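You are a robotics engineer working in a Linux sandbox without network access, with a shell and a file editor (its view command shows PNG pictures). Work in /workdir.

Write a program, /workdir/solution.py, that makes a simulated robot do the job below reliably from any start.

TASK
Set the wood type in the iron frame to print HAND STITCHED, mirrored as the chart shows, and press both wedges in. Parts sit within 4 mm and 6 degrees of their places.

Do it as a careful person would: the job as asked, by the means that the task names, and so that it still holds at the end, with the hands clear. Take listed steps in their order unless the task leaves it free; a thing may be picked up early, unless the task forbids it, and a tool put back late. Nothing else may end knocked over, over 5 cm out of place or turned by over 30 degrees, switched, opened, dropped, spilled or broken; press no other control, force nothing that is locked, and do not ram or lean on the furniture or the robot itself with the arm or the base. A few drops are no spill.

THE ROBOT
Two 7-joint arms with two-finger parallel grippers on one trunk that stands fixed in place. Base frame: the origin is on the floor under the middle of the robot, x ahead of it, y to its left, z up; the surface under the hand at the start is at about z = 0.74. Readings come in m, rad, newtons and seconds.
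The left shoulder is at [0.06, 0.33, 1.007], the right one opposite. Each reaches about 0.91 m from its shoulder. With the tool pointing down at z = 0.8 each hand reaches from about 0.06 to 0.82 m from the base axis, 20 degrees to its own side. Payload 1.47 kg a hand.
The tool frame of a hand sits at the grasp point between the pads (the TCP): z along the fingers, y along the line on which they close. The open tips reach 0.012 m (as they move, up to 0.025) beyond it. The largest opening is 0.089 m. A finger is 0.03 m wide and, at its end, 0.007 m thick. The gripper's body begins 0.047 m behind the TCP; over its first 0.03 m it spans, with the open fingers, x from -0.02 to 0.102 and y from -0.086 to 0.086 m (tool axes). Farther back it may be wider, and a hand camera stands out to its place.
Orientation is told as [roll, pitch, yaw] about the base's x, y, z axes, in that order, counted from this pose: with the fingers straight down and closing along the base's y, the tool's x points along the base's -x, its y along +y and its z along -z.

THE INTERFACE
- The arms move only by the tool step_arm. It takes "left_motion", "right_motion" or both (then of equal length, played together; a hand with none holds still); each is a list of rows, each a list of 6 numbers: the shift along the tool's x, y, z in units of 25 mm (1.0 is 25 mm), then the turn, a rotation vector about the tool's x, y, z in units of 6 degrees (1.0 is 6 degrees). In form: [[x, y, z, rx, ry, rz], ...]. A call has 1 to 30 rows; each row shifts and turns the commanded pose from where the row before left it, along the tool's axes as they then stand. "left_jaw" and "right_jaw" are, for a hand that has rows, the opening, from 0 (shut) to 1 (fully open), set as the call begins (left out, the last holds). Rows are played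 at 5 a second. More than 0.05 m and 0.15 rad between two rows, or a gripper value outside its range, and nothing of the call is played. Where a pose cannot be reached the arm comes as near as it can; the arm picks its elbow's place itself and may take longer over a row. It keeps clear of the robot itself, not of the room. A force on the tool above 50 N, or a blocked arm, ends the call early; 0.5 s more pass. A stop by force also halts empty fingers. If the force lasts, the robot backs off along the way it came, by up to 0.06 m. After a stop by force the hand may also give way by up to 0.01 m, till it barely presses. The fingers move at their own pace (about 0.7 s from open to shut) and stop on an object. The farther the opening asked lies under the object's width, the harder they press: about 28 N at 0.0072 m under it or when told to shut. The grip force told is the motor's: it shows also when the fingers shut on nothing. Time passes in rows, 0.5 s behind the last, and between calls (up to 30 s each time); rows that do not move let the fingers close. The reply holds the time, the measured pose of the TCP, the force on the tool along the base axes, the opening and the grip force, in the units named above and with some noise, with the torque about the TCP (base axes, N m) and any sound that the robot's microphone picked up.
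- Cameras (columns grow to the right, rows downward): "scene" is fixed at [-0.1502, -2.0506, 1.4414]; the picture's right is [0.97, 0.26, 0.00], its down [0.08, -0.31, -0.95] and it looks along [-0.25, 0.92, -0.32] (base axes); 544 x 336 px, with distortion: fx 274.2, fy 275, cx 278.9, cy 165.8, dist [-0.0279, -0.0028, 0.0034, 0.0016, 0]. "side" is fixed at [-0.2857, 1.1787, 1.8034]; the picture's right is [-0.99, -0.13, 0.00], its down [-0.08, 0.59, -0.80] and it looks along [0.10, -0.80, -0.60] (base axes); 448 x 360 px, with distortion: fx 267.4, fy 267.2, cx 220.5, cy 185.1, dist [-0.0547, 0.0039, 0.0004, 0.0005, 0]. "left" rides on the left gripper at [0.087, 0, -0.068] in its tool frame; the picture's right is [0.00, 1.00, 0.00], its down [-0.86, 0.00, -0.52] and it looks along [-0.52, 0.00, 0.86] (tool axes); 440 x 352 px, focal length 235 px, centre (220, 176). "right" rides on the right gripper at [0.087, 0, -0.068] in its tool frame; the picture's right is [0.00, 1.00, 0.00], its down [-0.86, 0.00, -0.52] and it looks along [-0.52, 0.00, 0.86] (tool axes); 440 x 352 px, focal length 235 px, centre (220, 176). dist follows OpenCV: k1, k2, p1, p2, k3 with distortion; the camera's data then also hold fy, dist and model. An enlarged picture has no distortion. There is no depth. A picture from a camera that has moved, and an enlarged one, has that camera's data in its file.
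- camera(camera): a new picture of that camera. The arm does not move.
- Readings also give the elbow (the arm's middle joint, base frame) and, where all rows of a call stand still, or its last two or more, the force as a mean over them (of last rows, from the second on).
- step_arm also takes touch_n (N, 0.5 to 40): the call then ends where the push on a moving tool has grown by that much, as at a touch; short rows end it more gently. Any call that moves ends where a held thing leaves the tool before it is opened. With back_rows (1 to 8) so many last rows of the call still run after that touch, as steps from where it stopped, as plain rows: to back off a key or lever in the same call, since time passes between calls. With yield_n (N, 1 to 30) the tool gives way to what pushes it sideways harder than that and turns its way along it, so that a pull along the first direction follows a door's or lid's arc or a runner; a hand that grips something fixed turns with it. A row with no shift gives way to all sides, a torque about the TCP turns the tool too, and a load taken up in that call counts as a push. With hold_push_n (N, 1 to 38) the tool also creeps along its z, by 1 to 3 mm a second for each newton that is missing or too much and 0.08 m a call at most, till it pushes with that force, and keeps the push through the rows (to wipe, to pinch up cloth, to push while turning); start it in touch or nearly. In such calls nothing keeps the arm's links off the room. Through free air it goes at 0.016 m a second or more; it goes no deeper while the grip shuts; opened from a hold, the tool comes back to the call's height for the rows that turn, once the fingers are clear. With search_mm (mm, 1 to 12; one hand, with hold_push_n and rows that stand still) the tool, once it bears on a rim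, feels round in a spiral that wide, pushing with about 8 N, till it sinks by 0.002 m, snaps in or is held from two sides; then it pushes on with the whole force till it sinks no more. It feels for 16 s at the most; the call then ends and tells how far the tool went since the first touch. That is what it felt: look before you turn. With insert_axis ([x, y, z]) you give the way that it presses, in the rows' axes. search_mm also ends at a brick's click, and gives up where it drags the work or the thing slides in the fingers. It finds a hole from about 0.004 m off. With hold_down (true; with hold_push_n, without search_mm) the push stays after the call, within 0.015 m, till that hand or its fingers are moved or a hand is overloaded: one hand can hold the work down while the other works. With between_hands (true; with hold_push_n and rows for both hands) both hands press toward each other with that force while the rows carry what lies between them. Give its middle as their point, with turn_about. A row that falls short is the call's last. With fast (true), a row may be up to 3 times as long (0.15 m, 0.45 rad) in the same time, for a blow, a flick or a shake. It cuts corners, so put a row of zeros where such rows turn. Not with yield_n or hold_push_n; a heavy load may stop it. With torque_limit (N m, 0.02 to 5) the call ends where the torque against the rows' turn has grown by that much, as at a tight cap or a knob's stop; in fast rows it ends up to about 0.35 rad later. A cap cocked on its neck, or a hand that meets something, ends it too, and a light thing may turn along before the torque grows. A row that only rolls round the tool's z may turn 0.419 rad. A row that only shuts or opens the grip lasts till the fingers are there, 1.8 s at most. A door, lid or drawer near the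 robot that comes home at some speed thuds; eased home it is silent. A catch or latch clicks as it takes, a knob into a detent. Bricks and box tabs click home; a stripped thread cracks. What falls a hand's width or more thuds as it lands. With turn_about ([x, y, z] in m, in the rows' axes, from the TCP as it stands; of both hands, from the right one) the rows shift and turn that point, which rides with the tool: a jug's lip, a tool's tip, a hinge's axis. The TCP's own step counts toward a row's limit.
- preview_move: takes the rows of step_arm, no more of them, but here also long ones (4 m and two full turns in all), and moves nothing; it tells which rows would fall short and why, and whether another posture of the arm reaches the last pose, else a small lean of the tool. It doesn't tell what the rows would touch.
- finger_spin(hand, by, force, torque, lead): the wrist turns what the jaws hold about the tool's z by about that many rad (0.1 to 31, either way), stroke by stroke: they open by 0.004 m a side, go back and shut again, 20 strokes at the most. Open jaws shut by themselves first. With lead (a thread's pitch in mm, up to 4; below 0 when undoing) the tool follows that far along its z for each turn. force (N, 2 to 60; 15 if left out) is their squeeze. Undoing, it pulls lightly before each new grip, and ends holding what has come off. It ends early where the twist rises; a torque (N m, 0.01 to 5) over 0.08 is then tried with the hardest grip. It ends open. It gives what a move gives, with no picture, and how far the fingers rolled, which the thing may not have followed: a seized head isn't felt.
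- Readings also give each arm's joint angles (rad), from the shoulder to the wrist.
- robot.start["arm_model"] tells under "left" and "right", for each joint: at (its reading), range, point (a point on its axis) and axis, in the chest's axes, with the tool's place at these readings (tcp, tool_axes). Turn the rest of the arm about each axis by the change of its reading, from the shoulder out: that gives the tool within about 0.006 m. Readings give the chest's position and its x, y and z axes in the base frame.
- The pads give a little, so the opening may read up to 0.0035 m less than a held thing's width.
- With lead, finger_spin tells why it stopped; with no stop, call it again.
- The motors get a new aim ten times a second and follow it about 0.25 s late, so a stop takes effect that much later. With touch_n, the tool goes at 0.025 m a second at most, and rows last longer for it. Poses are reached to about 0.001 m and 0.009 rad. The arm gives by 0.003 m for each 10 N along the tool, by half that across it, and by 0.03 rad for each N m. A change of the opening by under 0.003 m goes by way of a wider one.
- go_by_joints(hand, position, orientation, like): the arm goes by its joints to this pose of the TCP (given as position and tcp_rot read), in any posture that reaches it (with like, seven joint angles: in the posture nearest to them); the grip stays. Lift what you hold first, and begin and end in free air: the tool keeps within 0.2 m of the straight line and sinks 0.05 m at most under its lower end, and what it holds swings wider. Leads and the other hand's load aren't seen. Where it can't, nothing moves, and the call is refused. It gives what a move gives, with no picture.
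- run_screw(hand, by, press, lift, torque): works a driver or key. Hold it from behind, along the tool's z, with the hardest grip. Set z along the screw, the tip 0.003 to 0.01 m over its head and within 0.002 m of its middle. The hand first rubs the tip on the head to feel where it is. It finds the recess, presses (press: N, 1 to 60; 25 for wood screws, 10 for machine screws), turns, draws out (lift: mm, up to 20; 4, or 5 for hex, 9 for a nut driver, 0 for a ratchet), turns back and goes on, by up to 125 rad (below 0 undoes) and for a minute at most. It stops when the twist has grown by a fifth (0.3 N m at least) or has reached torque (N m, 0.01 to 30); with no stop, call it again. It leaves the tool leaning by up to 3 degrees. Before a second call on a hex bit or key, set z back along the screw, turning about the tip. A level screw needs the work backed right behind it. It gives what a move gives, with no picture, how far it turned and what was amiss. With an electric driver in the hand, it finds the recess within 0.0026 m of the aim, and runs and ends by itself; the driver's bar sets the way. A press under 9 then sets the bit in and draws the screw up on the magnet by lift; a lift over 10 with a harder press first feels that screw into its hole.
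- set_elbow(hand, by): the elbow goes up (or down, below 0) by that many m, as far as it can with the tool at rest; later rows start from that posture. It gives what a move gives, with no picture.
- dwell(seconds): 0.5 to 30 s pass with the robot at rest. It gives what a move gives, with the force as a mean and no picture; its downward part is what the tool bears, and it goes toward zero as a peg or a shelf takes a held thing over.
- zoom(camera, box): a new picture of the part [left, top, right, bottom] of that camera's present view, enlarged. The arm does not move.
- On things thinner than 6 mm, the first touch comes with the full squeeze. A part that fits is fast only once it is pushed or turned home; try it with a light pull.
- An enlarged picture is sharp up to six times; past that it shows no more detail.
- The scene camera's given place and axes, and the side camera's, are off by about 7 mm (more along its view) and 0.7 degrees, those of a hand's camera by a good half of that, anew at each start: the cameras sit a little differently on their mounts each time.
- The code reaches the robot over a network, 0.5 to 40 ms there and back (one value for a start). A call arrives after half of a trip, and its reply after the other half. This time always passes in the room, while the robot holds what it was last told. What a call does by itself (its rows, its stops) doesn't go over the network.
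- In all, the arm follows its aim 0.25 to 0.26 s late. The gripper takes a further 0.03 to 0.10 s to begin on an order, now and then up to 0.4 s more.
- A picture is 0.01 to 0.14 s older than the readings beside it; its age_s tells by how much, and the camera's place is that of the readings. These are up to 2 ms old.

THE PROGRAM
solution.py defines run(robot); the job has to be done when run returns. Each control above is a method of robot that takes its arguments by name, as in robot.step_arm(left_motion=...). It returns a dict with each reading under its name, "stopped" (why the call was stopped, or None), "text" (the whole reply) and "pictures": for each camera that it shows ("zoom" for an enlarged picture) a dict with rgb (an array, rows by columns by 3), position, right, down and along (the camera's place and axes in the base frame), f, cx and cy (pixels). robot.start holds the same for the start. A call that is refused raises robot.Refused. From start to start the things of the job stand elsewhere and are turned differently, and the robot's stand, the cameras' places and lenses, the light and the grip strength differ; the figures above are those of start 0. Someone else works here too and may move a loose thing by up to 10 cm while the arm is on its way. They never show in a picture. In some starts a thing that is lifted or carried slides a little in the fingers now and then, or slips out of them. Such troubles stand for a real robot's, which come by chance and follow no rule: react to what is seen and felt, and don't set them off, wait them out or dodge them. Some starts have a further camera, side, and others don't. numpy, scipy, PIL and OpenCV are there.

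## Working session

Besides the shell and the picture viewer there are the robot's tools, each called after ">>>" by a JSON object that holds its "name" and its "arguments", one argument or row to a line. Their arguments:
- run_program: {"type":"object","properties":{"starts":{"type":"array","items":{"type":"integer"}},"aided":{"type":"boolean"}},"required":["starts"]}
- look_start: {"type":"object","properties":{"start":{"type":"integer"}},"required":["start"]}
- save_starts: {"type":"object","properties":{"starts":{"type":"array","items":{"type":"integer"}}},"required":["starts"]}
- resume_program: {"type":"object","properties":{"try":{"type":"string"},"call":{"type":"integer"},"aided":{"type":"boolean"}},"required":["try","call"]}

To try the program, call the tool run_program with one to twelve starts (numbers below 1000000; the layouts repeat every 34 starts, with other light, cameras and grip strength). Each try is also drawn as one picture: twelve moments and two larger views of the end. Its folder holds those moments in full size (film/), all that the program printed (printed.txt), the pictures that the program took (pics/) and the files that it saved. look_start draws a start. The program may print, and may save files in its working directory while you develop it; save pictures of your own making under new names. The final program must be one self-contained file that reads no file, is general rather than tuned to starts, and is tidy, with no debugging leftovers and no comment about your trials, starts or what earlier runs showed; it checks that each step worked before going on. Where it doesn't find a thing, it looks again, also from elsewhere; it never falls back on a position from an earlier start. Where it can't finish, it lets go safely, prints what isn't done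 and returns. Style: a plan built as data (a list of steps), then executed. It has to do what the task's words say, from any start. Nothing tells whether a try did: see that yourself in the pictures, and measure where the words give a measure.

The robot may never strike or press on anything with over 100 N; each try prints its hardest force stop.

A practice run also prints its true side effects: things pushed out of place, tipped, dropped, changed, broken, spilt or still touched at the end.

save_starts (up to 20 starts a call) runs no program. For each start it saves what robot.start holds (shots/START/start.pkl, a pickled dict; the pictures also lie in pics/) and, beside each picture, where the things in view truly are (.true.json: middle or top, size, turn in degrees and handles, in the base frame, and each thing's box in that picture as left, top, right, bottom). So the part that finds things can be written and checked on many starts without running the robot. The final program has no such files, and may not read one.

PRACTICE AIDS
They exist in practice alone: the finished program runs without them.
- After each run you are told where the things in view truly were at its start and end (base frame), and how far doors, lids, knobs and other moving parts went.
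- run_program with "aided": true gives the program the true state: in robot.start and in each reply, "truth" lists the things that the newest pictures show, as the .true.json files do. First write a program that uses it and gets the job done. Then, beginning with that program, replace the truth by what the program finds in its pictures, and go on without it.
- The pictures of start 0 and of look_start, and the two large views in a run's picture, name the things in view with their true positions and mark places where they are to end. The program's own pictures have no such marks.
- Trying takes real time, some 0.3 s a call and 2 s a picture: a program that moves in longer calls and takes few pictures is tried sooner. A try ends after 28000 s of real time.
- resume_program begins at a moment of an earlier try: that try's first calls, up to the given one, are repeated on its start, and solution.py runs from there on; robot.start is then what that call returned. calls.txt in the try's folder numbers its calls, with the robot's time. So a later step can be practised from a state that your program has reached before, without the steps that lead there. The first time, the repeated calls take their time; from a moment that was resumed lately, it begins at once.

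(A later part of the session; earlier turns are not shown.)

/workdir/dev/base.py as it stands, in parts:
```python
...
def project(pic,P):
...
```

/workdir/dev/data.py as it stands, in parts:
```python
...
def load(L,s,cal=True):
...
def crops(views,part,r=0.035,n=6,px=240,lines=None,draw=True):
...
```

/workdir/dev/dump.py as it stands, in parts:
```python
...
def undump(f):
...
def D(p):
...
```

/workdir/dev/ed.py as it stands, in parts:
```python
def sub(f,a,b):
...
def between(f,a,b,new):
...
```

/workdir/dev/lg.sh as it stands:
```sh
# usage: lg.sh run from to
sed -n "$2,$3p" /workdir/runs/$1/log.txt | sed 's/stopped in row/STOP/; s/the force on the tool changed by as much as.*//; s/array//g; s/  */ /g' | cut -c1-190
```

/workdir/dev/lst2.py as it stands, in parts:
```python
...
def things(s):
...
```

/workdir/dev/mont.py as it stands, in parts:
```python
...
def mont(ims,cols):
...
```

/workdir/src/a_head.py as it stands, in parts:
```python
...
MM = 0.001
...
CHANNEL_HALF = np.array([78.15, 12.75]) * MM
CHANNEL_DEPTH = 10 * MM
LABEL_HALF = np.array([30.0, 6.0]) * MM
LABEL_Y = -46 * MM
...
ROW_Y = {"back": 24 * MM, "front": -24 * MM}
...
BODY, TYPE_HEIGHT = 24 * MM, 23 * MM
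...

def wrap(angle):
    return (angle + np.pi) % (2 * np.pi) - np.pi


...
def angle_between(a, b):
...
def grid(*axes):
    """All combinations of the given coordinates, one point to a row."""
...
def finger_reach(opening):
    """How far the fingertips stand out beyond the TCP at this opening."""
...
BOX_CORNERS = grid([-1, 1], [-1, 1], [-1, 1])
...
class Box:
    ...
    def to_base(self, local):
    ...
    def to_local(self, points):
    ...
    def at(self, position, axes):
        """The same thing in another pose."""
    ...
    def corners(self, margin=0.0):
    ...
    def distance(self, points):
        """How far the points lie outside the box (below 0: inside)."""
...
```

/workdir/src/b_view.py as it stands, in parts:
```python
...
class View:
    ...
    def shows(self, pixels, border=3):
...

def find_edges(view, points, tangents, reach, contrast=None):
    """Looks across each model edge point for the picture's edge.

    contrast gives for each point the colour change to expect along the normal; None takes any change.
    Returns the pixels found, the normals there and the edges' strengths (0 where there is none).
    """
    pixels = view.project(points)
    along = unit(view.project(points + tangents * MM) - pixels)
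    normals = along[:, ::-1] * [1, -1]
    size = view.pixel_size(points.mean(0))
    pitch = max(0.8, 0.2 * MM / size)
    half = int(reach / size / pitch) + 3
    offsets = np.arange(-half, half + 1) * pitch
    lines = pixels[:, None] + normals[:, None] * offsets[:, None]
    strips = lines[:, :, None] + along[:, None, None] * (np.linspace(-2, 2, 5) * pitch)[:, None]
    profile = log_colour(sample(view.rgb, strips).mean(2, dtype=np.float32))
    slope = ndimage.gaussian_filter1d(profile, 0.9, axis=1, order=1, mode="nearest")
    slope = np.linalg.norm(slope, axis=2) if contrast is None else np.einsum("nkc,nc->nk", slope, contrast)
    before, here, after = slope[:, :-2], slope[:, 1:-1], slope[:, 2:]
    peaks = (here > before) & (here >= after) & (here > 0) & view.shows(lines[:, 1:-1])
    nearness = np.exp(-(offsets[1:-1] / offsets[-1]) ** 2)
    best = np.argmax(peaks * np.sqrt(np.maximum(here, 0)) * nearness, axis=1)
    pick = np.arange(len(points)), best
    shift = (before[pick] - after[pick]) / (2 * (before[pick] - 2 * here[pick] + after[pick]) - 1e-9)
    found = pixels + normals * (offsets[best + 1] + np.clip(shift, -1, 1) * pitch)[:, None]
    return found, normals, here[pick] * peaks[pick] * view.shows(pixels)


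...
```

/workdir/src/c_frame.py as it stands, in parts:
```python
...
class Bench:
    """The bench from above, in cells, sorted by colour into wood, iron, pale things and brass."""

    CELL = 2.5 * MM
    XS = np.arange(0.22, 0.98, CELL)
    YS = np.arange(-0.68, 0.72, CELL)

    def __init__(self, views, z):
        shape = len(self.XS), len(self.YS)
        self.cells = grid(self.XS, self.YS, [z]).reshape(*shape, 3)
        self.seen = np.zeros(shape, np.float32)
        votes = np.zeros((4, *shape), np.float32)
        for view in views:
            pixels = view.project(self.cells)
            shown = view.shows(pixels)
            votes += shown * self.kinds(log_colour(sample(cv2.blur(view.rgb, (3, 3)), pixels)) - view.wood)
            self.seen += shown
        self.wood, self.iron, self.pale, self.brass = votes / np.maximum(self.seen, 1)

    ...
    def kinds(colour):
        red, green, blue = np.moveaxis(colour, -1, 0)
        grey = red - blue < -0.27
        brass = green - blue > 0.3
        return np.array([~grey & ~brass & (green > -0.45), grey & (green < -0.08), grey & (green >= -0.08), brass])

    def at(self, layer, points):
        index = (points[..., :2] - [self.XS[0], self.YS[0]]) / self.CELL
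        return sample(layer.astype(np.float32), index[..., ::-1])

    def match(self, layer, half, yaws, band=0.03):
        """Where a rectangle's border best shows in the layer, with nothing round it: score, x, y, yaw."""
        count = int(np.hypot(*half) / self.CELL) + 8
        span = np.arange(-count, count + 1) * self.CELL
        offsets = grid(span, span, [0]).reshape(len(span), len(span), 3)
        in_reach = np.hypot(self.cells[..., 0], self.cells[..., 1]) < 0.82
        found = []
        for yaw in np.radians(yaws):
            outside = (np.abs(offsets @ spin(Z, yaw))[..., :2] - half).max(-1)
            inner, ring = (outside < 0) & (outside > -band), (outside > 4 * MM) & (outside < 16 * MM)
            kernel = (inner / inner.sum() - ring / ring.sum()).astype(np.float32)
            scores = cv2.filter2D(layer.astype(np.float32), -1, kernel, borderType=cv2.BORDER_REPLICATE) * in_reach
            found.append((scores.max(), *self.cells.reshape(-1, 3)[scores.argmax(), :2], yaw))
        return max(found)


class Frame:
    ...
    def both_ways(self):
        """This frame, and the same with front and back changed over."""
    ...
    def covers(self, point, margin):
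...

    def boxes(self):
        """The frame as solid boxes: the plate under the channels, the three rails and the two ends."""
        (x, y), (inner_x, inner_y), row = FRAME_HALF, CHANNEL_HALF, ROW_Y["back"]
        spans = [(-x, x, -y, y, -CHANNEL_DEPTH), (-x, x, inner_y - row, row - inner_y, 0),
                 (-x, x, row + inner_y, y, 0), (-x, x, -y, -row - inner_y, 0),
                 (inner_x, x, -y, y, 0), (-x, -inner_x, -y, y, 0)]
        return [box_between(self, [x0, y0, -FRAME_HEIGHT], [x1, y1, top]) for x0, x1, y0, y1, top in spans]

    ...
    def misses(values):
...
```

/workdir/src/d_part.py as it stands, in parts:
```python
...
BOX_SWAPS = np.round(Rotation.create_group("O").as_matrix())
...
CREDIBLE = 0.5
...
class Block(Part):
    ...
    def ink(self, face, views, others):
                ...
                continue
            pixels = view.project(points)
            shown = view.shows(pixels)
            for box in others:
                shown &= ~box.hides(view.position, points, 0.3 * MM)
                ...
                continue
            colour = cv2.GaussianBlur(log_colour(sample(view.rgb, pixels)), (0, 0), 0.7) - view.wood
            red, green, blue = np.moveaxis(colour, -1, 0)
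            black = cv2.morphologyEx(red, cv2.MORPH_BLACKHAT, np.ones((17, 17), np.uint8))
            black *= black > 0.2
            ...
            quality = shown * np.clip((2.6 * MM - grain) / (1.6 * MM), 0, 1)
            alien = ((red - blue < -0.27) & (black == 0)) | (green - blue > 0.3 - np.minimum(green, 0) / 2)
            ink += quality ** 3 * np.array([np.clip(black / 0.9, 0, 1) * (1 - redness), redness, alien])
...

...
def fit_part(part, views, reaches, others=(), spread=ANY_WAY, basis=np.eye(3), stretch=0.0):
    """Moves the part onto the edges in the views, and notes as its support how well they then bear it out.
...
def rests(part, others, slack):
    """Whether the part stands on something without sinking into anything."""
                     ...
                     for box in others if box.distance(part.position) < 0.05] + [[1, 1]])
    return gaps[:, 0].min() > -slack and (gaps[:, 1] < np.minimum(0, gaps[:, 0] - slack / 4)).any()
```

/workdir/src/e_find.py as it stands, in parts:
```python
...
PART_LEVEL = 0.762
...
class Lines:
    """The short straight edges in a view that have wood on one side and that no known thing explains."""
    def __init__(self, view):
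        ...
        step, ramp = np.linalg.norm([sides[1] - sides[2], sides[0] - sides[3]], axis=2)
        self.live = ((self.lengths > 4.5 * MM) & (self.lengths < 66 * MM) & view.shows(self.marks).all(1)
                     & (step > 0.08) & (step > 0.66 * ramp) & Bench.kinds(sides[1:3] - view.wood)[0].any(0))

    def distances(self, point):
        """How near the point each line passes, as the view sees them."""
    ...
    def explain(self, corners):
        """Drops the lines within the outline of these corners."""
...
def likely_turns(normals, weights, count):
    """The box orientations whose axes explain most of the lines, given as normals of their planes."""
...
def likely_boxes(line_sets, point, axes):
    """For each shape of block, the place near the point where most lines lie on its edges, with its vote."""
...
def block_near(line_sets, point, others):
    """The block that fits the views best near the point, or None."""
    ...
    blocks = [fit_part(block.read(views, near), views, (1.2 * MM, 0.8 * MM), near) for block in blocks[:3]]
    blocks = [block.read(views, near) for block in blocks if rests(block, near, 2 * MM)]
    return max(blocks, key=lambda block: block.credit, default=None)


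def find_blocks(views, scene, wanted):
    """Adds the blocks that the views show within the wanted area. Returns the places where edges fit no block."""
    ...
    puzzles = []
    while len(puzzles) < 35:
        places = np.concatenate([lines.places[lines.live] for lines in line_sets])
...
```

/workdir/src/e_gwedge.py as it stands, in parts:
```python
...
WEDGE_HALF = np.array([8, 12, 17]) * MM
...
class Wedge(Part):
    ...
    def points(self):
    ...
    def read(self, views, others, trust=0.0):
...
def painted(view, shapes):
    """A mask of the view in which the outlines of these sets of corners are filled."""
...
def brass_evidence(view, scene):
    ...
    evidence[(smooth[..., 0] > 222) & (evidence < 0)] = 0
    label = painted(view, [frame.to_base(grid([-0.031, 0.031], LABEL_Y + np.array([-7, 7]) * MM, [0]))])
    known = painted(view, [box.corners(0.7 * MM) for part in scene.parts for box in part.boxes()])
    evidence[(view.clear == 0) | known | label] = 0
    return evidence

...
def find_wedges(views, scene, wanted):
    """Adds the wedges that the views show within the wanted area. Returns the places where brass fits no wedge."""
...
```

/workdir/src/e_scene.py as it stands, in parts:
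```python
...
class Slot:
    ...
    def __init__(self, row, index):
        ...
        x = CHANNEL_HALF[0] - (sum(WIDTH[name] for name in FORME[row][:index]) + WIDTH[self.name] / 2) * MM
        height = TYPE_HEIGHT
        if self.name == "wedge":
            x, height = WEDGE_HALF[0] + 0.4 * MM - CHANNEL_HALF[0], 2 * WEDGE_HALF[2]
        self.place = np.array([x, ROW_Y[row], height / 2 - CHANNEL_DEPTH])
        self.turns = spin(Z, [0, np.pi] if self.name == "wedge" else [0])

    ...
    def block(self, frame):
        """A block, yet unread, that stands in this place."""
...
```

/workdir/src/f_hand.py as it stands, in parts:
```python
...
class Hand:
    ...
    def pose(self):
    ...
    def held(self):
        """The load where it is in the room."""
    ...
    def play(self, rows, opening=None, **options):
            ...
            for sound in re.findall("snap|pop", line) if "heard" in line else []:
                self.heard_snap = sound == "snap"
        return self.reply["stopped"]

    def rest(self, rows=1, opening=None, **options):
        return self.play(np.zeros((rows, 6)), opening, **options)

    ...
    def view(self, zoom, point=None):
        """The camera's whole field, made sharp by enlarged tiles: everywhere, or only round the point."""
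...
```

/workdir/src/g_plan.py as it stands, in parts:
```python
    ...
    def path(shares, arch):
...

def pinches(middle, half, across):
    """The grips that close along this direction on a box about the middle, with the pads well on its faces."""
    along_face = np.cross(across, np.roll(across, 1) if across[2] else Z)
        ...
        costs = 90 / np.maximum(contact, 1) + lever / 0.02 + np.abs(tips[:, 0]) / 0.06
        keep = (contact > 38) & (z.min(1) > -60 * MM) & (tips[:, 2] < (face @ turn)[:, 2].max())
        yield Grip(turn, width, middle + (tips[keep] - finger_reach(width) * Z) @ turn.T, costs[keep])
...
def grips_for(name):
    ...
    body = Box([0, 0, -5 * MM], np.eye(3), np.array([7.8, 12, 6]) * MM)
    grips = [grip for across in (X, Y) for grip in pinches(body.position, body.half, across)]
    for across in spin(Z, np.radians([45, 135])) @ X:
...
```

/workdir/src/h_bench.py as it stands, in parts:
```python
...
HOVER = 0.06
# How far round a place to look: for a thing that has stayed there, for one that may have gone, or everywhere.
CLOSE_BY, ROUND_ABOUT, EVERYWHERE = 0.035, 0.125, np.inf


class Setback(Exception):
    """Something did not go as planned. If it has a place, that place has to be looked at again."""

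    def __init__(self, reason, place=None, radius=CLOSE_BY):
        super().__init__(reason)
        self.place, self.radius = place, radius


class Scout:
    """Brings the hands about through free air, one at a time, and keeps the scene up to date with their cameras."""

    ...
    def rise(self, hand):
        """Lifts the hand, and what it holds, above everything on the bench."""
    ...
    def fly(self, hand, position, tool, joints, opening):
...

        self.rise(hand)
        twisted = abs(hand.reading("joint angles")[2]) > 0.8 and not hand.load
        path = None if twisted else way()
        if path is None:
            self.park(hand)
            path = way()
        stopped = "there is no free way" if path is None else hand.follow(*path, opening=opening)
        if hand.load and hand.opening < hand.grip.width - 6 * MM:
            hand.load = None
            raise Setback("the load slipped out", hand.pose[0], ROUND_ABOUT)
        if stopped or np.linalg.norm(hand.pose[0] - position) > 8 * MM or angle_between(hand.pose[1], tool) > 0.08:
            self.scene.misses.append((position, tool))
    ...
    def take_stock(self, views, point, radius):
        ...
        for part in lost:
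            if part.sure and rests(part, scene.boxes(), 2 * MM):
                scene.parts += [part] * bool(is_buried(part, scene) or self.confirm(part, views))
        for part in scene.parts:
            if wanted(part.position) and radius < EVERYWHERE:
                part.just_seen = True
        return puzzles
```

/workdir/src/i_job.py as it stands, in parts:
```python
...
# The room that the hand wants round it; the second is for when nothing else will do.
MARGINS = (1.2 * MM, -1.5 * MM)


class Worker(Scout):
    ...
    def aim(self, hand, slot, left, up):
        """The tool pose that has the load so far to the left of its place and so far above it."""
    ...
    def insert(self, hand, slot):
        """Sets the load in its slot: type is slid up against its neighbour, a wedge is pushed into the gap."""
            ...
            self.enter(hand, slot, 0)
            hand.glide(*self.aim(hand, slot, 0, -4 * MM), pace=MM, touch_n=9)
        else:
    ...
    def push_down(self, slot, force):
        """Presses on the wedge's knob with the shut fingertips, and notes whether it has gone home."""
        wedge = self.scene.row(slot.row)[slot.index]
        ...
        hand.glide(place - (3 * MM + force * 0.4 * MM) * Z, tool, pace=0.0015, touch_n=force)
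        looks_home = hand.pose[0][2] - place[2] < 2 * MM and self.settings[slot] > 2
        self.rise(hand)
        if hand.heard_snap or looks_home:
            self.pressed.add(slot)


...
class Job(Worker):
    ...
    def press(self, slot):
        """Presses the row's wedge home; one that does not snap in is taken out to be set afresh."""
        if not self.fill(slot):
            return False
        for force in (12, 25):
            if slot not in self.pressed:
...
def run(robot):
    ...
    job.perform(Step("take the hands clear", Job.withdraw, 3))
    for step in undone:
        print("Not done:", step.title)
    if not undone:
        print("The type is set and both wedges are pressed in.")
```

```bash
cd /workdir; sh dev/lg.sh 017_start104 3 24; sh dev/lg.sh 017_start104 300 306; echo; sh dev/lg.sh 017_start106 316 334; echo; sh dev/lg.sh 017_start115 383 404; echo; sh dev/lg.sh 017_start108 362 372;  sh dev/lg.sh 017_start108 383 384; grep -n "wedge" runs/017_start108/log.txt | sed -n 1,40p | tail -14 | cut -c1-150
```

```text
 93.6 #251 frame [ 0.46 -4.02 0.3 ] share 0.90
 93.6 #251 stock cpu 29.6 [6, 0] puzzles ACDDEHIKLNRSTTsww
 93.6 #251 <N +z t35 [562.3 123. 763.7] yaw-96 cr1.09 ld43>
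 93.6 #251 <S +z t0 [654.6 14.7 752.5] yaw-87 cr0.91 ld14>
 93.6 #251 <I +z t0 [433.5 247.1 752.4] yaw165 cr0.96 ld24>
 93.6 #251 <H +z t0 [377.3 209.1 752.2] yaw160 cr1.02 ld39>
 93.6 #251 <D +z t0 [506.5 333.1 768.5] yaw162 cr0.95 ld31>
 93.6 #251 <T +z t0 [ 521.6 -139.1 768.6] yaw-142 cr0.87 ld54>
 93.6 #251 <T +z t0 [ 626.5 -103.2 768.6] yaw-91 cr0.97 ld51>
 93.6 #251 <D +z t0 [623.7 306.1 768.6] yaw-61 cr0.99 ld33>
 93.6 #251 <R +z t0 [ 580.5 -215. 768.3] yaw-90 cr1.01 ld31>
 93.6 #251 <L +z t0 [580.6 -75.1 768.6] yaw-90 cr0.83 ld61>
 93.6 #251 <K +z t0 [420.4 335.1 768.4] yaw-90 cr1.02 ld56>
 93.6 #251 <sprig +z t0 [ 415.4 -306. 752.3] yaw107 cr1.02 ld353>
 93.6 #251 <E +z t0 [414.2 429.2 768.5] yaw8 cr0.87 ld13>
 93.6 #251 <C +z t0 [442.5 476.1 768.4] yaw104 cr0.90 ld43>
 93.6 #251 <A +z t0 [584.3 548.2 752.2] yaw-165 cr1.05 ld86>
 93.6 #251 <wedge +z t0 [495.5 7.8 757.7] yaw116 cr0.78 ld0>
 93.6 #251 <wedge +z t0 [347.4 75.8 757.7] yaw131 cr0.67 ld0>
 93.6 #251 mounts [-1.79 3.24 -1.9 -1.51 5.13 1.57 -0.38 0.63 0.29] [-3.55 0.73 -0.5 2.23 -1.07 5.92 0.38 -0.63 -0.28] frame [543.48 145.53 256.32] chart True 2
 93.6 #251 dumped d01_stock.pkl
 93.6 #251 STEP read the unclear pieces
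 691.1 #847 frame [ 0.02 -0.16 0.01] share 0.87
 691.1 #847 stock cpu 25.2 [6, 0] puzzles ACDDEHHIKLNRSTTsww
 691.1 #847 <D +z t0 [506.5 332.9 768.5] yaw162 cr1.02 ld54>
 691.1 #847 <R +z t0 [ 580.3 -215.1 768.3] yaw-89 cr1.06 ld56>
 691.1 #847 <L +z t0 [580.5 -75.1 768.6] yaw-90 cr0.82 ld87>
 691.1 #847 <K +z t0 [420.5 334.9 768.4] yaw-90 cr0.97 ld80>
 691.1 #847 <E +z t0 [414.5 428.8 768.5] yaw8 cr0.82 ld28>

 697.5 #676 plan <wedge +z t0 [ 560.8 -461.5 757.5] yaw20 cr0.75 ld0> m1.2 {right c6.0 w24 tiltB0 FINAL [608. 73. 764.]} cpu 0.7
 697.5 #676 plan <wedge +z t0 [ 608.9 -158.3 757.8] yaw90 cr0.69 ld0> m1.2 {right c5.9 w24 tiltB0 FINAL [608. 73. 764.]} cpu 0.6
 697.5 #676 transfer <wedge +z t0 [ 608.9 -158.3 757.8] yaw90 cr0.69 ld0> {right c5.9 w24 tiltB0 FINAL [608. 73. 764.]} wedge (place 6 from the right in the back row)
 708.7 #682 confirm True <wedge +z t0 [ 608.7 -158.6 757.8] yaw90 cr0.89 ld0> moved [-0.1 -0.3 0. ] 0.3 deg local 
 715.9 #686 SETBACK the fingers stopped 15 mm apart, which does not fit wedge
 715.9 #686 dumped d05_setback.pkl
 715.9 #686 explore [ 608.7 -158.6 757.8] 0.0350
 739.8 #703 stock cpu 0.3 [0, 0] puzzles ACDDEHHIKLNRSTTsww
 739.8 #703 <wedge +z t0 [ 608.4 -157.8 757.8] yaw90 cr0.85 ld0>
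 739.8 #703 dumped d06_stock.pkl
 739.8 #703 plan <wedge +z t0 [ 560.8 -461.5 757.5] yaw20 cr0.75 ld0> m1.2 {right c6.0 w24 tiltB0 FINAL [608. 73. 764.]} cpu 0.4
 739.8 #703 plan <wedge +z t0 [ 608.4 -157.8 757.8] yaw90 cr0.85 ld0> m1.2 {right c6.9 w24 tiltB0 FINAL [608. 73. 764.]} cpu 0.6
 739.8 #703 transfer <wedge +z t0 [ 560.8 -461.5 757.5] yaw20 cr0.75 ld0> {right c6.0 w24 tiltB0 FINAL [608. 73. 764.]} wedge (place 6 from the right in the back row)
 743.3 #706 confirm True <wedge +z t0 [ 560.8 -461.2 757.5] yaw19 cr0.83 ld0> moved [ 0. 0.3 -0. ] 0.5 deg local 
 748.7 #709 picked True opening 23.8 F [ 0.1 -0.7 -0.8]
 755.1 #713 held sh [-0.4 0.1 -0. ] turn -0 cr 0.92 
 755.1 #713 frame [-0.13 -0.43 -0.02] share 0.86
 755.1 #713 insert right wedge (place 6 from the right in the back row)
 755.1 #713 enter right wedge (place 6 from the right in the back row) 0

 757.4 #770 plan <wedge +z t0 [ 540.1 -202.6 773.6] yaw-4 cr0.85 ld0> m1.2 {right c6.5 w24 tiltB0 FINAL [581. 150. 764.]} cpu 0.3
 757.4 #770 transfer <wedge +z t0 [ 540.1 -202.6 773.6] yaw-4 cr0.85 ld0> {right c6.5 w24 tiltB0 FINAL [581. 150. 764.]} wedge (place 9 from the right in the front row)
 766.1 #777 confirm True <wedge +z t0 [ 540.2 -202.3 773.6] yaw-3 cr0.96 ld0> moved [ 0.1 0.3 -0. ] 0.4 deg local 
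 773.1 #781 SETBACK the fingers stopped 14 mm apart, which does not fit wedge
 773.1 #781 dumped d07_setback.pkl
 773.1 #781 explore [ 540.2 -202.3 773.6] 0.0350
 790.2 #794 stock cpu 0.3 [0, 0] puzzles ACDDEHHIKLNRSTTsww
 790.2 #794 <wedge +z t0 [ 540.2 -201.7 773.6] yaw-5 cr0.88 ld0>
 790.2 #794 dumped d08_stock.pkl
 790.2 #794 plan <wedge +z t0 [ 540.2 -201.7 773.6] yaw-5 cr0.88 ld0> m1.2 {right c8.0 w24 tiltB0 FINAL [581. 150. 764.]} cpu 0.3
 790.2 #794 transfer <wedge +z t0 [ 540.2 -201.7 773.6] yaw-5 cr0.88 ld0> {right c8.0 w24 tiltB0 FINAL [581. 150. 764.]} wedge (place 9 from the right in the front row)
 799.8 #798 confirm True <wedge +z t0 [ 540.3 -201.8 773.6] yaw-5 cr0.97 ld0> moved [ 0.1 -0.1 -0. ] 0.2 deg local 
 805.3 #801 picked True opening 24.1 F [0.4 0.6 1.4]
 810.4 #805 held sh [-0. 0.4 0.1] turn 0 cr 0.87 
 810.4 #805 frame [0.26 0.72 0.09] share 1.00
 810.4 #805 put_away right
 810.4 #807 held sh [-0.1 0.6 -0.1] turn 0 cr 0.84 
 812.7 #810 held sh [ 0.1 -0.3 0.4] turn -0 cr 0.93 
 812.7 #810 lower right {right c3.7 w24 tiltB0 stage [465. 115. 757.]}
 817.7 #812 move 9 {'touch_n': 3.5} [ -35.8 -138.9 0.3] F [ 0.3 -0.1 0.5] STOP 9 (right hand): 
 817.7 #812 release right <wedge +z t0 [465. 115. 757.] yaw-90 cr0.84 ld0>
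 821.0 #816 confirm True <wedge +z t0 [466.6 115.8 757. ] yaw-90 cr0.82 ld0> moved [-0.1 0.3 -0. ] 0.2 deg local 

 762.8 #739 plan <wedge +z t0 [ 579.3 -113. 757.5] yaw89 cr0.68 ld0> m1.2 {left c5.9 w24 tiltB0 FINAL [567. 135. 764.]} cpu 0.3
 762.8 #739 plan <wedge +z t0 [585.3 280.3 773. ] yaw-90 cr0.87 ld0> m1.2 {left c5.8 w24 tiltB0 FINAL [567. 135. 764.]} cpu 0.3
 762.8 #739 transfer <wedge +z t0 [585.3 280.3 773. ] yaw-90 cr0.87 ld0> {left c5.8 w24 tiltB0 FINAL [567. 135. 764.]} wedge (place 6 from the right in the back row)
 765.2 #742 confirm True <wedge +z t0 [585. 280.7 773. ] yaw-90 cr0.85 ld0> moved [-0.3 0.4 -0. ] 0.4 deg local 
 770.3 #745 picked True opening 24.1 F [-0.2 0.5 0.1]
 772.1 #746 move 6 {} [-214.4 48.9 65.7] F [0.3 0.3 0.6] STOP 6 (left hand): the held thing left the tool; the commanded p
 773.9 #747 SETBACK the load slipped out
 773.9 #747 dumped d07_setback.pkl
 773.9 #747 explore [564.9 144.1 844.9] 0.1250
 786.9 #791 frame [-0.06 0.21 0.05] share 0.84
 786.9 #791 frame [-0.06 0.21 0.05] share 0.84
 786.9 #791 dumped d08_stock.pkl
 786.9 #791 explore [564.9 144.1 844.9] inf
429: 939.4 #1065  STEP press wedge (place 6 from the right in the back row)
430: 939.4 #1065  push_down wedge (place 6 from the right in the back row) 12
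434: 947.1 #1069  STEP set wedge (place 9 from the right in the front row)
435: 947.1 #1069  plan <wedge +z t0 [ 579.3 -113.   757.5] yaw90 cr0.69 ld0> m1.2 {right c5.7 w24 tiltB0 FINAL [519. 133. 764.]} cpu 0.3
436: 947.1 #1069  transfer <wedge +z t0 [ 579.3 -113.   757.5] yaw90 cr0.69 ld0> {right c5.7 w24 tiltB0 FINAL [519. 133. 764.]} wedge (place 9 from th
437: 956.8 #1075      confirm True <wedge +z t0 [ 579.6 -113.   757.5] yaw90 cr0.88 ld0> moved [ 0.4 -0.1 -0. ] 0.0 deg local  
441: 966.6 #1082    insert right wedge (place 9 from the right in the front row)
442: 966.6 #1082      enter right wedge (place 9 from the right in the front row) 0
449: 974.5 #1088      release right <wedge +z t0 [519.  131.3 764. ] yaw93 cr0.87 ld0>
451: 978.0 #1092        confirm True <wedge +z t0 [519.4 132.2 764. ] yaw91 cr0.71 ld0> moved [ 0.2  0.8 -0. ] 1.8 deg local [-69.8 -23.8   7. ] 
452: 978.0 #1092  STEP press wedge (place 9 from the right in the front row)
453: 978.0 #1092  push_down wedge (place 9 from the right in the front row) 12
475:1007.0 #1143          <wedge +z t0 [567.2 134.7 765.1] yaw92 cr0.67 ld0>
476:1007.0 #1143          <wedge +z t0 [519.1 132.8 765. ] yaw93 cr0.69 ld0>
```

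```bash
cd /workdir; awk '$1>708 && $1<717' runs/017_start106/track.txt | cut -c1-170; awk '$1>743 && $1<750' runs/017_start106/track.txt | cut -c1-170; echo; awk '$1>766 && $1<774' runs/017_start115/track.txt | cut -c1-170;  awk '$1>799 && $1<806' runs/017_start115/track.txt | cut -c1-170; python - <<'E'
import sys; sys.path.insert(0,'/workdir/dev')
from dump import *
for f,pos in(('runs/017_start106/d05*',[.6087,-.1586,.7578]),('runs/017_start115/d07*',[.5402,-.2023,.7736])):
    job,sc,views=undump(f); w=min(sc.parts,key=lambda p:np.linalg.norm(p.position-pos)); h=job.hands[1]; p,t=h.pose
    print(D(w),'tcp',w.to_local(p)*1e3,'tip',w.to_local(p+t[:,2]*finger_reach(.024))*1e3,'miss',w.to_local(sc.misses[-1][0]+t[:,2]*finger_reach(.024))*1e3,(w.axes.T@t).round(2).tolist(),h.mount[6:]*1e3)
E
```

```text
708.7 play right 14 free ok [ 0.6  0.5 -1.3] [ 1.  -1.  -0.9] [] [-0.03  0.54  0.41  1.74 -0.26  0.92  2.07]
708.7 view right [0. 0. 0.] 0.0
710.6 play right 3 free ok [ 0.1 -0.2 -1.6] [-3.   3.   0.6] ['touch_n'] [-0.05  0.59  0.42  1.76 -0.31  0.86  2.09]
712.6 play right 7 free ok [-0.6 -1.1  0.1] [ 2.  -2.   2.1] ['touch_n'] [-0.04  0.63  0.4   1.78 -0.33  0.79  2.1 ]
714.1 play right 3 free ok [ 0.1 -0.6  2.7] [ 0.  -4.   2.1] [] [-0.03  0.63  0.4   1.78 -0.33  0.79  2.1 ]
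715.9 play right 3 free ok [ 0.1 -0.6  2.7] [ 3.  -2.   3.1] [] [-0.04  0.63  0.4   1.78 -0.33  0.79  2.09]
743.3 play right 8 free ok [-0.4 -0.3  0.3] [-2.1 -5.4  3. ] [] [ 0.06  0.36 -0.33  1.99  0.15  0.81  2.44]
743.3 view right [0. 0. 0.] 0.0
745.4 play right 3 free ok [-0.3 -0.   0.2] [ 2.  -1.8  0.8] ['touch_n'] [ 0.05  0.42 -0.32  2.    0.19  0.75  2.43]
747.3 play right 7 free ok [ 0.4  0.1 -0. ] [-3.4  1.6 -1.4] ['touch_n'] [ 0.04  0.48 -0.3   2.    0.21  0.69  2.42]
748.7 play right 3 free ok [ 0.5  0.1 -0. ] [-2.8 -0.3 -1.4] [] [ 0.04  0.48 -0.3   2.    0.21  0.69  2.41]

766.1 play right 10 free ok [ 2.  -0.8  0.6] [ 7.  -0.2 -1. ] [] [-0.14  0.28  0.41  2.06 -0.15  0.83  0.42]
766.1 view right [0. 0. 0.] 0.0
768.0 play right 3 free ok [ 2.  -1.2  0.6] [ 1.9 -1.9  0.7] ['touch_n'] [-0.12  0.33  0.39  2.08 -0.19  0.76  0.45]
770.0 play right 7 free ok [ 0.1 -0.1  0.4] [ 6.  -0.1  2.4] ['touch_n'] [-0.11  0.39  0.38  2.1  -0.22  0.69  0.47]
771.3 play right 3 free ok [ 0.2 -0.5  3.9] [ 2.   0.1 -6.6] [] [-0.11  0.38  0.38  2.1  -0.21  0.7   0.47]
773.1 play right 3 free ok [-0.  -0.6  3.9] [ 4.  -0.  -6.6] [] [-0.11  0.38  0.38  2.1  -0.21  0.69  0.47]
799.8 play right 9 free ok [0.3 1.2 0.8] [ 2.3 -4.1  1.7] [] [-0.33  0.26  0.62  2.12 -0.21  0.83 -2.64]
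799.8 view right [0. 0. 0.] 0.0
801.9 play right 3 free ok [-2.4  2.3  1.3] [-0.7 -3.8 -2.9] ['touch_n'] [-0.31  0.31  0.6   2.15 -0.26  0.75 -2.59]
804.0 play right 8 free ok [0.6 1.2 0.9] [ 2.5 -1.1 -0.5] ['touch_n'] [-0.28  0.4   0.56  2.14 -0.32  0.69 -2.57]
805.3 play right 3 free ok [0.6 1.3 0.1] [ 4.5 -1.2 -0.5] [] [-0.28  0.4   0.56  2.14 -0.32  0.69 -2.57]
<wedge +z t0 [ 608.7 -158.6  757.8] cr0.89 ld0> tcp [ 9.68 -0.06 25.62] tip [ 9.84 -0.19  0.32] miss [10.15 -0.13 -4.  ] [[-1.0, -0.0, 0.01], [-0.0, 1.0, -0.0], [-0.01, -0.0, -1.0]] [ 0.38  0.66 -0.08]
<wedge +z t0 [ 540.2 -202.3  773.6] cr0.96 ld0> tcp [ 5.9   0.43 24.66] tip [ 5.85  0.48 -0.64] miss [ 7.95  0.05 -4.  ] [[1.0, -0.01, -0.0], [-0.01, -1.0, 0.0], [-0.0, -0.0, -1.0]] [ 0.4  -0.43 -0.79]
```

```bash
cd /workdir; python - <<'E'
import sys; sys.path.insert(0,'dev')
from ed import *
# Setback moves to the head
between('src/h_bench.py','# How far round a place to look','class Scout:','\n\n')
sub('src/a_head.py','''

def wrap(angle):''','''
# How far round a place to look: for a thing that has stayed there, for one that may have gone, or everywhere.
CLOSE_BY, ROUND_ABOUT, EVERYWHERE = 0.035, 0.125, np.inf


class Setback(Exception):
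    """Something did not go as planned. If it has a place, that place has to be looked at again."""

    def __init__(self, reason, place=None, radius=CLOSE_BY):
        super().__init__(reason)
        self.place, self.radius = place, radius


def wrap(angle):''')
sub('src/h_bench.py','''        if hand.load and hand.opening < hand.grip.width - 6 * MM:
            hand.load = None
            raise Setback("the load slipped out", hand.pose[0], ROUND_ABOUT)
''','')
sub('src/f_hand.py','''                self.heard_snap = sound == "snap"
''','''                self.heard_snap = sound == "snap"
        if self.load and self.opening < self.grip.width - 6 * MM:
            name, place, self.load = self.load.name, self.held.position, None
            raise Setback(f"{name} slipped out of the fingers", place, ROUND_ABOUT)
''')
sub('src/g_plan.py','def pinches(middle, half, across):','def pinches(middle, half, across, least=38):')
sub('src/g_plan.py','''"""The grips that close along this direction on a box about the middle, with the pads well on its faces."""''','''"""The grips that close along this direction on a box about the middle, with at least so many square mm of pad."""''')
sub('src/g_plan.py','keep = (contact > 38) &','keep = (contact > least) &')
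sub('src/g_plan.py','pinches(body.position, body.half, across)]','pinches(body.position, body.half, across, least=70)]')
sub('src/e_scene.py','''        height = TYPE_HEIGHT
        if self.name == "wedge":
            x, height = WEDGE_HALF[0] + 0.4 * MM - CHANNEL_HALF[0], 2 * WEDGE_HALF[2]
        self.place = np.array([x, ROW_Y[row], height / 2 - CHANNEL_DEPTH])
''','''        z = TYPE_HEIGHT / 2
        if self.name == "wedge":
            x, z = WEDGE_HALF[0] + 0.4 * MM - CHANNEL_HALF[0], WEDGE_HALF[2] + MM
        self.place = np.array([x, ROW_Y[row], z - CHANNEL_DEPTH])
''')
sub('src/i_job.py','self.aim(hand, slot, 0, -4 * MM)','self.aim(hand, slot, 0, -5 * MM)')
sub('src/c_frame.py','''sorted by colour into wood, iron, pale things and brass."""''','''sorted by colour into wood, iron and pale things."""''')
sub('src/c_frame.py','votes = np.zeros((4, *shape), np.float32)','votes = np.zeros((3, *shape), np.float32)')
sub('src/c_frame.py','self.wood, self.iron, self.pale, self.brass =','_, self.iron, self.pale =')
sub('src/c_frame.py','grey & (green >= -0.08), brass])','grey & (green >= -0.08)])')
between('src/c_frame.py','    def at(self, layer, points):','    def match(','')
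sub('src/c_frame.py','''    def boxes(self):''','''    def label(self):
        """The corners of the label, with a little to spare."""
        return self.to_base(BOX_CORNERS[::2] * [*LABEL_HALF + MM, 0] + LABEL_Y * Y)

    def boxes(self):''')
sub('src/e_gwedge.py','''    label = painted(view, [frame.to_base(grid([-0.031, 0.031], LABEL_Y + np.array([-7, 7]) * MM, [0]))])
    known = painted(view, [box.corners(0.7 * MM) for part in scene.parts for box in part.boxes()])
    evidence[(view.clear == 0) | known | label] = 0
''','''    known = painted(view, [frame.label()] + [box.corners(0.7 * MM) for part in scene.parts for box in part.boxes()])
    evidence[(view.clear == 0) | known] = 0
''')
sub('src/e_find.py','''        for part in scene.parts:
            lines.explain(part.corners(1.5 * MM))
    cells''','''        for corners in [scene.frame.label()] + [part.corners(1.5 * MM) for part in scene.parts]:
            lines.explain(corners)
    cells''')
E
grep -n "bench.at\|\.wood\b" src/*.py | grep -v "view.wood\|hand.wood\|self.wood"; cat > dev/t_stock.py <<'E'
import sys,time; sys.path.insert(0,'/workdir/dev')
from dump import *
for f in sys.argv[1:]:
    job,sc,views=undump(f); s=int(re.search(r'start(\d+)',f).group(1)); t=time.time(); sc.parts=[]
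    if s==110: sc.frame=sc.frame.both_ways()[1]
    W=lambda p:(sc.chart is None or sc.chart.distance(p)>0)&(abs(p[...,1])<.6)
    pz=find_blocks(views,sc,W); pw=find_wedges(views,sc,W)
    miss=[(x['name'],x['centre']) for x in things(s%34) if ('block' in x['name'] or 'wedge' in x['name']) and min(np.linalg.norm(p.position-x['centre']) for p in sc.parts)>.004]
    print(s,''.join(sorted(p.name[0] for p in sc.parts)),'unsure',[D(p) for p in sc.parts if not p.sure],'mincr %.2f'%min(p.credit for p in sc.parts),len(pz),'%.0f s'%(time.time()-t),'MISS',miss,[[i for i,p in enumerate(pz) if np.linalg.norm(p-m[1])<.03] for m in miss],flush=True)
E
python dev/t_stock.py runs/017_start10[467]/d01_stock.pkl & python dev/t_stock.py runs/017_start1{08,10,15}/d01_stock.pkl; wait
```

```text
104 ACDDEHHIKLNRSTTsww unsure ['<S +z t0 [654.6  14.7 752.5] cr0.88 ld8>', '<E +z t0 [414.2 429.3 768.5] cr0.83 ld5>'] mincr 0.66 35 33 s MISS [] []
108 ADDDHHIKLLNRSTTsww unsure ['<L +z t0 [626.6 110.8 752.4] cr0.73 ld6>', '<D +z t0 [379.6 338.4 752.5] cr0.74 ld2>'] mincr 0.67 35 35 s MISS [] []
110 ACDDEHHIKLNRSTTsww unsure [] mincr 0.68 35 32 s MISS [] []
106 ACDDEHHIKLNRSTTsww unsure [] mincr 0.68 35 36 s MISS [] []
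115 ACDDEHHIKLNRSTTsww unsure [] mincr 0.72 35 29 s MISS [] []
107 ACDDEHHIKLNRSTTsww unsure [] mincr 0.69 35 30 s MISS [] []
```

```bash
cd /workdir; cat > dev/t_order.py <<'E'
import sys,time; sys.path.insert(0,'/workdir/dev')
from dump import *
G=find_blocks.__globals__; bn=G['block_near']; seq=[]
def b2(ls,point,others):
    b=bn(ls,point,others); seq.append((b.name[0] if b and b.credit>CREDIBLE else '.',point)); return b
G['block_near']=b2
for f in sys.argv[1:]:
    job,sc,views=undump(f); s=int(re.search(r'start(\d+)',f).group(1)); sc.parts=[]; seq.clear()
    if s==110: sc.frame=sc.frame.both_ways()[1]
    W=lambda p:(sc.chart is None or sc.chart.distance(p)>0)&(abs(p[...,1])<.6)
    pz=find_blocks(views,sc,W); pz=np.array(pz).reshape(-1,3)
    wd=np.array([x['centre'] for x in things(s%34) if 'wedge' in x['name']])
    kind=lambda p:'w' if np.linalg.norm((wd-p)[:,:2],axis=1).min()<.035 else 'f' if sc.frame.covers(p,.02) else 'b' if min(np.linalg.norm((q.position-p)[:2]) for q in sc.parts)<.04 else 't' if min(t.distance(p) for t in sc.trays)<.02 else '.'
    print(s,len(sc.parts),''.join(k if k!='.' else {'w':'~','f':'#','b':'+','t':'_','.':'.'}[kind(p)] for k,p in seq),flush=True)
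E
python dev/t_order.py runs/017_start10[467]/d01_stock.pkl & python dev/t_order.py runs/017_start1{08,10,15}/d01_stock.pkl; wait
```

```text
104 16 NISHDTTDR~L~K~~~s~~~~AE~C~~~~###H~~~~#~#~#~~#~#_~~#
108 16 NLHITDRAKLDH~TsD~~~~~S~~~~~~#~~~~~~~~#####.#~~##~#~
110 16 DHTIDsEKSNAC~HLR~~~~~~~T~~~~~~~#~.######.##~#####.~
106 16 NDITsTHEHASD~RK~~~~~L~~~~C~~#~##~~##~####~#########
115 16 HTIETSNDsLHKRD~~A~~~C~~#~#.~#..#~#~~#####~#..~~.~.#
107 16 ETTINHDsSHLADKCR~~~~~~~~#.~#~#.~.##.###~.~~##.~#~..
```

```bash
cd /workdir; python - <<'E'
import sys; sys.path.insert(0,'dev')
from ed import *
sub('src/e_find.py','''        self.live = ((self.lengths > 4.5 * MM) & (self.lengths < 66 * MM) & view.shows(self.marks).all(1)
                     & (step > 0.08) & (step > 0.66 * ramp) & Bench.kinds(sides[1:3] - view.wood)[0].any(0))
''','''        beside = sides[1:3] - view.wood
        self.live = ((self.lengths > 4.5 * MM) & (self.lengths < 66 * MM) & view.shows(self.marks).all(1)
                     & (step > 0.08) & (step > 0.66 * ramp) & Bench.kinds(beside)[0].any(0) & ~is_brass(beside).any(0))
''')
sub('src/e_find.py','while len(puzzles) < 35:','while len(puzzles) < 45:')
sub('src/d_part.py','(green - blue > 0.3 - np.minimum(green, 0) / 2)','is_brass(colour)')
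sub('src/d_part.py','''            red, green, blue = np.moveaxis(colour, -1, 0)
            black =''','''            red, green, blue = np.moveaxis(colour, -1, 0)
            black =''')
sub('src/b_view.py','''def find_edges(''','''def is_brass(colour):
    """Whether a log colour, counted from the bench top's, is too yellow for wood even in the shade."""
    _, green, blue = np.moveaxis(colour, -1, 0)
    return green - blue > 0.3 - np.minimum(green, 0) / 2


def find_edges(''')
E
python dev/t_order.py runs/017_start10[467]/d01_stock.pkl runs/016_start1[028]/d01* & python dev/t_order.py runs/017_start1{08,10,15}/d01_stock.pkl runs/016_start{0,27,33}/d01*; wait
```

```text
104 16 NISHDTTDRLKsAEC~#H~##~#~#~~~~~~~#~#_###~##_~#####_###~~#~###.
108 16 NLHITDRAKLDHTsDS~#~~~~##~~~###~~#~~~#####~~~##~#~###~#~_####~
110 16 DHTIDsEKSNACHLR~T~~~#~~##~#######~#~###~#~##~###~~~#########_
106 16 NDITsTHEHASDRKL~C~~~#~~~#~##~##########~###~##~########~~#~~#
115 16 HTIETSNDsLHKRDAC########~###########~#######~####~#_#~##~#.##
107 16 ETTINHDsSHLADKCR###########~.####_##.~####.+..#_######~~~###.
0 16 DHNDHSTCsTKIERAL_#__~##~######~_#~._###_~..#.###.
10 16 TDCTsHINSHKDERLA~#~#~#~~##~_##~###~#~###~~###~.#+_#~_~#.~##.+
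27 16 HDTDTKEHLsCNASRI############~#########~~###_###~#####~#######
12 16 HNEIKsTTDDARHLSC########_#~############_.~#~#_#__#~_#~_~_####
33 16 HDATEsTSKLHNDCRI########~#######~#_#####.##...#_###~#.##.#~._
18 15 EDDHCI#####T#RLK##NH#A#T##~###~s#~#~#~~###_~#~#~######_~###_
```

```bash
cd /workdir; grep -m3 "<S" runs/016_start18/log.txt | cut -c1-150; cat > dev/t_one.py <<'E'
import sys,time; sys.path.insert(0,'/workdir/dev')
from dump import *
job,sc,views=undump('runs/016_start18/d01*'); S=[p for p in sc.parts if p.name=='S'][0]; print(D(S)); sc.parts=[p for p in sc.parts if p is not S]
G=find_blocks.__globals__; ib=G['is_brass']
for lab,br in((0,0),(1,0),(0,1),(1,1)):
    G['is_brass']=ib if br else (lambda c:ib(c)&False)
    ls=[Lines(v) for v in views]; G['is_brass']=ib
    for l in ls:
        for c in [sc.frame.label()]*lab+[p.corners(.0015) for p in sc.parts]: l.explain(c)
    print(lab,br,[(lambda b:b and '%s%.2f'%(b.name,b.credit))(block_near(ls,np.r_[S.position[:2]+d,PART_LEVEL],sc.boxes())) for d in np.array([[0,0],[.008,0],[-.008,0],[0,.008],[0,-.008]])])
cv2.imwrite('v/a.png',mont(crops(views,S,.035,10,280,ls,False),5))
E
python dev/t_one.py
```

```text
 433.1 #471            <S +z t19 [555.7  42.2 764.2] yaw96 cr1.13 ld30>
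 433.1 #471  transfer <S +z t19 [555.7  42.2 764.2] yaw96 cr1.13 ld30> {right c4.9 w17 tiltB15 stage [450.  25. 752.]}
 445.5 #477      confirm True <S +z t19 [555.2  42.3 764.2] yaw96 cr1.02 ld32> moved [-0.5  0.2 -0. ] 0.5 deg local [-21.3 -26.6   7.2] ERR [0.2 0.3 0Traceback (most recent call last):
  File "/workdir/dev/t_one.py", line 3, in <module>
    job,sc,views=undump('runs/016_start18/d01*'); S=[p for p in sc.parts if p.name=='S'][0]; print(D(S)); sc.parts=[p for p in sc.parts if p is not S]
                                                    ~~~~~~~~~~~~~~~~~~~~~~~~~~~~~~~~~~~~^^^
IndexError: list index out of range
```

View /workdir/v/a.png

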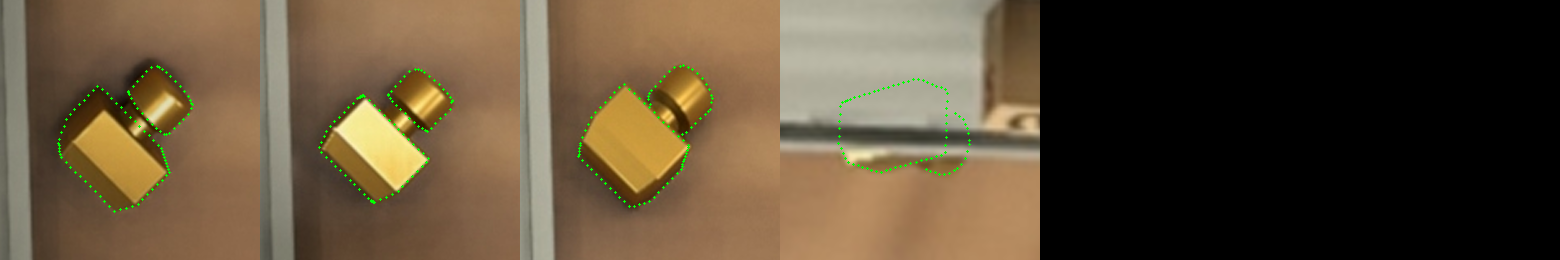

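```bash
cd /workdir; cat > dev/t_one.py <<'E'
import sys,time; sys.path.insert(0,'/workdir/dev')
from dump import *
for f in sorted(glob.glob('runs/016_start18/d*stock*')):
    _,s2,_=undump(f); c=[p for p in s2.parts if p.name=='S' and abs(p.axes[2,2])<.97]
    if c: S=c[0]; break
job,sc,views=undump('runs/016_start18/d01*'); print(D(S))
near=[b for b in sc.boxes() if b.distance(S.position)<.07]
for slack in(1,2,3.5): print('rests',slack,rests(S,near,slack*MM))
pts=S.points(); print([(round(b.distance(pts).min()*1e3,1),round(b.distance(pts-Z*.002).min()*1e3,1)) for b in near])
g=fit_part(copy.copy(S),views,(1.2*MM,.8*MM),near).read(views,near); print(D(g),g.support,[rests(g,near,k*MM) for k in(1,2,3.5)],[(round(b.distance(g.points()).min()*1e3,1)) for b in near])
ls=[Lines(v) for v in views]
for l in ls:
    for c in [sc.frame.label()]+[p.corners(.0015) for p in sc.parts]: l.explain(c)
point=np.r_[S.position[:2],PART_LEVEL]
line_sets=[l for l in ls if l.view.shows(l.view.project(point))]
normals=np.concatenate([l.normals[l.live] for l in line_sets]); weights=np.concatenate([(np.minimum(l.lengths,.024)/(1+(l.distances(point)/.018)**4))[l.live] for l in line_sets]); keep=weights>.7*MM
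for a in likely_turns(normals[keep],weights[keep],3):
    print('turn off by',np.degrees(angle_between(a@BOX_SWAPS,S.axes).min()).round(1),[(round(float(v),2),(b.half*2e3).astype(int).tolist(),round(np.linalg.norm(b.position-S.position)*1e3,1),bool(rests(b,near,.0035))) for v,b in sorted(likely_boxes(line_sets,point,a),key=lambda x:-x[0])[:4]])
print((lambda b:b and D(b))(block_near(ls,point,sc.boxes())))
cv2.imwrite('v/a.png',mont(crops(views,S,.035,10,240,ls,False),5))
E
python dev/t_one.py
```

```text
<S +z t19 [555.7  42.2 764.2] cr1.13 ld30>
rests 1 True
rests 2 True
rests 3.5 True
[(np.float64(9.4), np.float64(7.4)), (np.float64(2.4), np.float64(0.4)), (np.float64(0.3), np.float64(-0.5)), (np.float64(47.5), np.float64(47.5)), (np.float64(0.7), np.float64(0.1)), (np.float64(48.7), np.float64(48.7)), (np.float64(29.3), np.float64(29.3)), (np.float64(41.2), np.float64(41.4)), (np.float64(46.2), np.float64(46.4))]
<S +z t17 [555.5  42.2 764.4] cr0.89 ld28> 0.732145793573266 [np.False_, np.False_, np.True_] [np.float64(9.8), np.float64(2.8), np.float64(0.0), np.float64(47.9), np.float64(0.3), np.float64(48.7), np.float64(29.3), np.float64(41.6), np.float64(46.6)]
turn off by 19.2 [(0.38, [20, 24, 24], np.float64(4.0), False), (0.32, [24, 24, 20], np.float64(6.9), True), (0.31, [24, 20, 24], np.float64(5.0), True), (0.31, [24, 12, 24], np.float64(5.7), True)]
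turn off by 1.5 [(1.14, [24, 16, 24], np.float64(0.3), True), (0.9, [24, 20, 24], np.float64(1.1), True), (0.88, [24, 12, 24], np.float64(3.0), True), (0.85, [24, 58, 24], np.float64(20.0), True)]
turn off by 16.3 [(0.58, [24, 16, 24], np.float64(3.9), True), (0.55, [24, 20, 24], np.float64(5.7), True), (0.52, [24, 12, 24], np.float64(10.8), True), (0.5, [24, 24, 12], np.float64(3.0), False)]
turn off by 26.8 [(0.59, [24, 16, 24], np.float64(7.0), True), (0.54, [24, 24, 12], np.float64(1.1), True), (0.54, [24, 24, 16], np.float64(2.2), True), (0.54, [24, 24, 20], np.float64(4.1), True)]
None
```

```bash
cd /workdir; python - <<'E'
import sys; sys.path.insert(0,'dev')
from ed import *
sub('src/d_part.py','''    return gaps[:, 0].min() > -slack and (gaps[:, 1] < np.minimum(0, gaps[:, 0] - slack / 4)).any()
''','''    return gaps[:, 0].min() > -slack and (gaps[:, 1] < np.minimum(0, gaps[:, 0] - slack / 4)).any()


def is_plausible(part, others):
    """Whether the part can be where it was seen; one that is seen very clearly is given more slack."""
    return rests(part, others, 2 * MM) or (part.credit > 0.75 and rests(part, others, 4 * MM))
''')
sub('src/e_find.py','''    blocks = [block.read(views, near) for block in blocks if rests(block, near, 2 * MM)]
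''','''    blocks = [block for block in blocks if is_plausible(block.read(views, near), near)]
''')
sub('src/h_bench.py','if part.sure and rests(part, scene.boxes(), 2 * MM):','if part.sure and is_plausible(part, scene.boxes()):')

sub('src/i_job.py','''        looks_home = hand.pose[0][2] - place[2] < 2 * MM and self.settings[slot] > 2
        self.rise(hand)
        if hand.heard_snap or looks_home:
            self.pressed.add(slot)
''','''        self.rise(hand)
        if hand.heard_snap:
            self.snapped.add(slot)
        if hand.heard_snap or (force == PRESS_FORCES[-1] and self.settings[slot] > 2):
            self.pressed.add(slot)
''')
sub('src/i_job.py','''"""Presses on the wedge's knob with the shut fingertips, and notes whether it has gone home."""''','''"""Presses on the wedge's knob with the shut fingertips, and notes whether that is all that can be done."""''')
sub('src/i_job.py','for force in (12, 25):','for force in PRESS_FORCES:')
sub('src/i_job.py','''MARGINS = (1.2 * MM, -1.5 * MM)
''','''MARGINS = (1.2 * MM, -1.5 * MM)
PRESS_FORCES = (12, 25)
''')
sub('src/i_job.py','''one that does not snap in is taken out to be set afresh."""''','''one that does not snap in is taken out to be set afresh, up to twice."""''')
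sub('src/i_job.py','''    for step in undone:
        print("Not done:", step.title)
    if not undone:
''','''    titles = [step.title for step in undone] + [f"make {slot} snap in" for slot in job.pressed - job.snapped]
    for title in titles:
        print("Not done:", title)
    if not titles:
''')
E
python dev/t_order.py runs/016_start18/d01* runs/017_start104/d01*;  sh dev/mk.sh; awk 'length>120' src/*.py
```

```text
18 16 EDDHCISTRLKNHAT~~s~~~~_#~~#~######_~##_##~##~#####~######~###
104 16 NISHDTTDRLKsAEC~#H~##~#~#~~~~~~~#~#_###~##_~#####_###~~#~###.
2357 solution.py
```

>>> {"name": "run_program", "arguments": {
  "starts": [116,117,118,119,121,122,144]
}}

```text
start 116: the simulator could not run this start; take another

start 117: the simulator could not run this start; take another

start 118: the simulator could not run this start; take another

start 119: the simulator could not run this start; take another

start 121: the simulator could not run this start; take another

start 122: the simulator could not run this start; take another

start 144: the simulator could not run this start; take another
```

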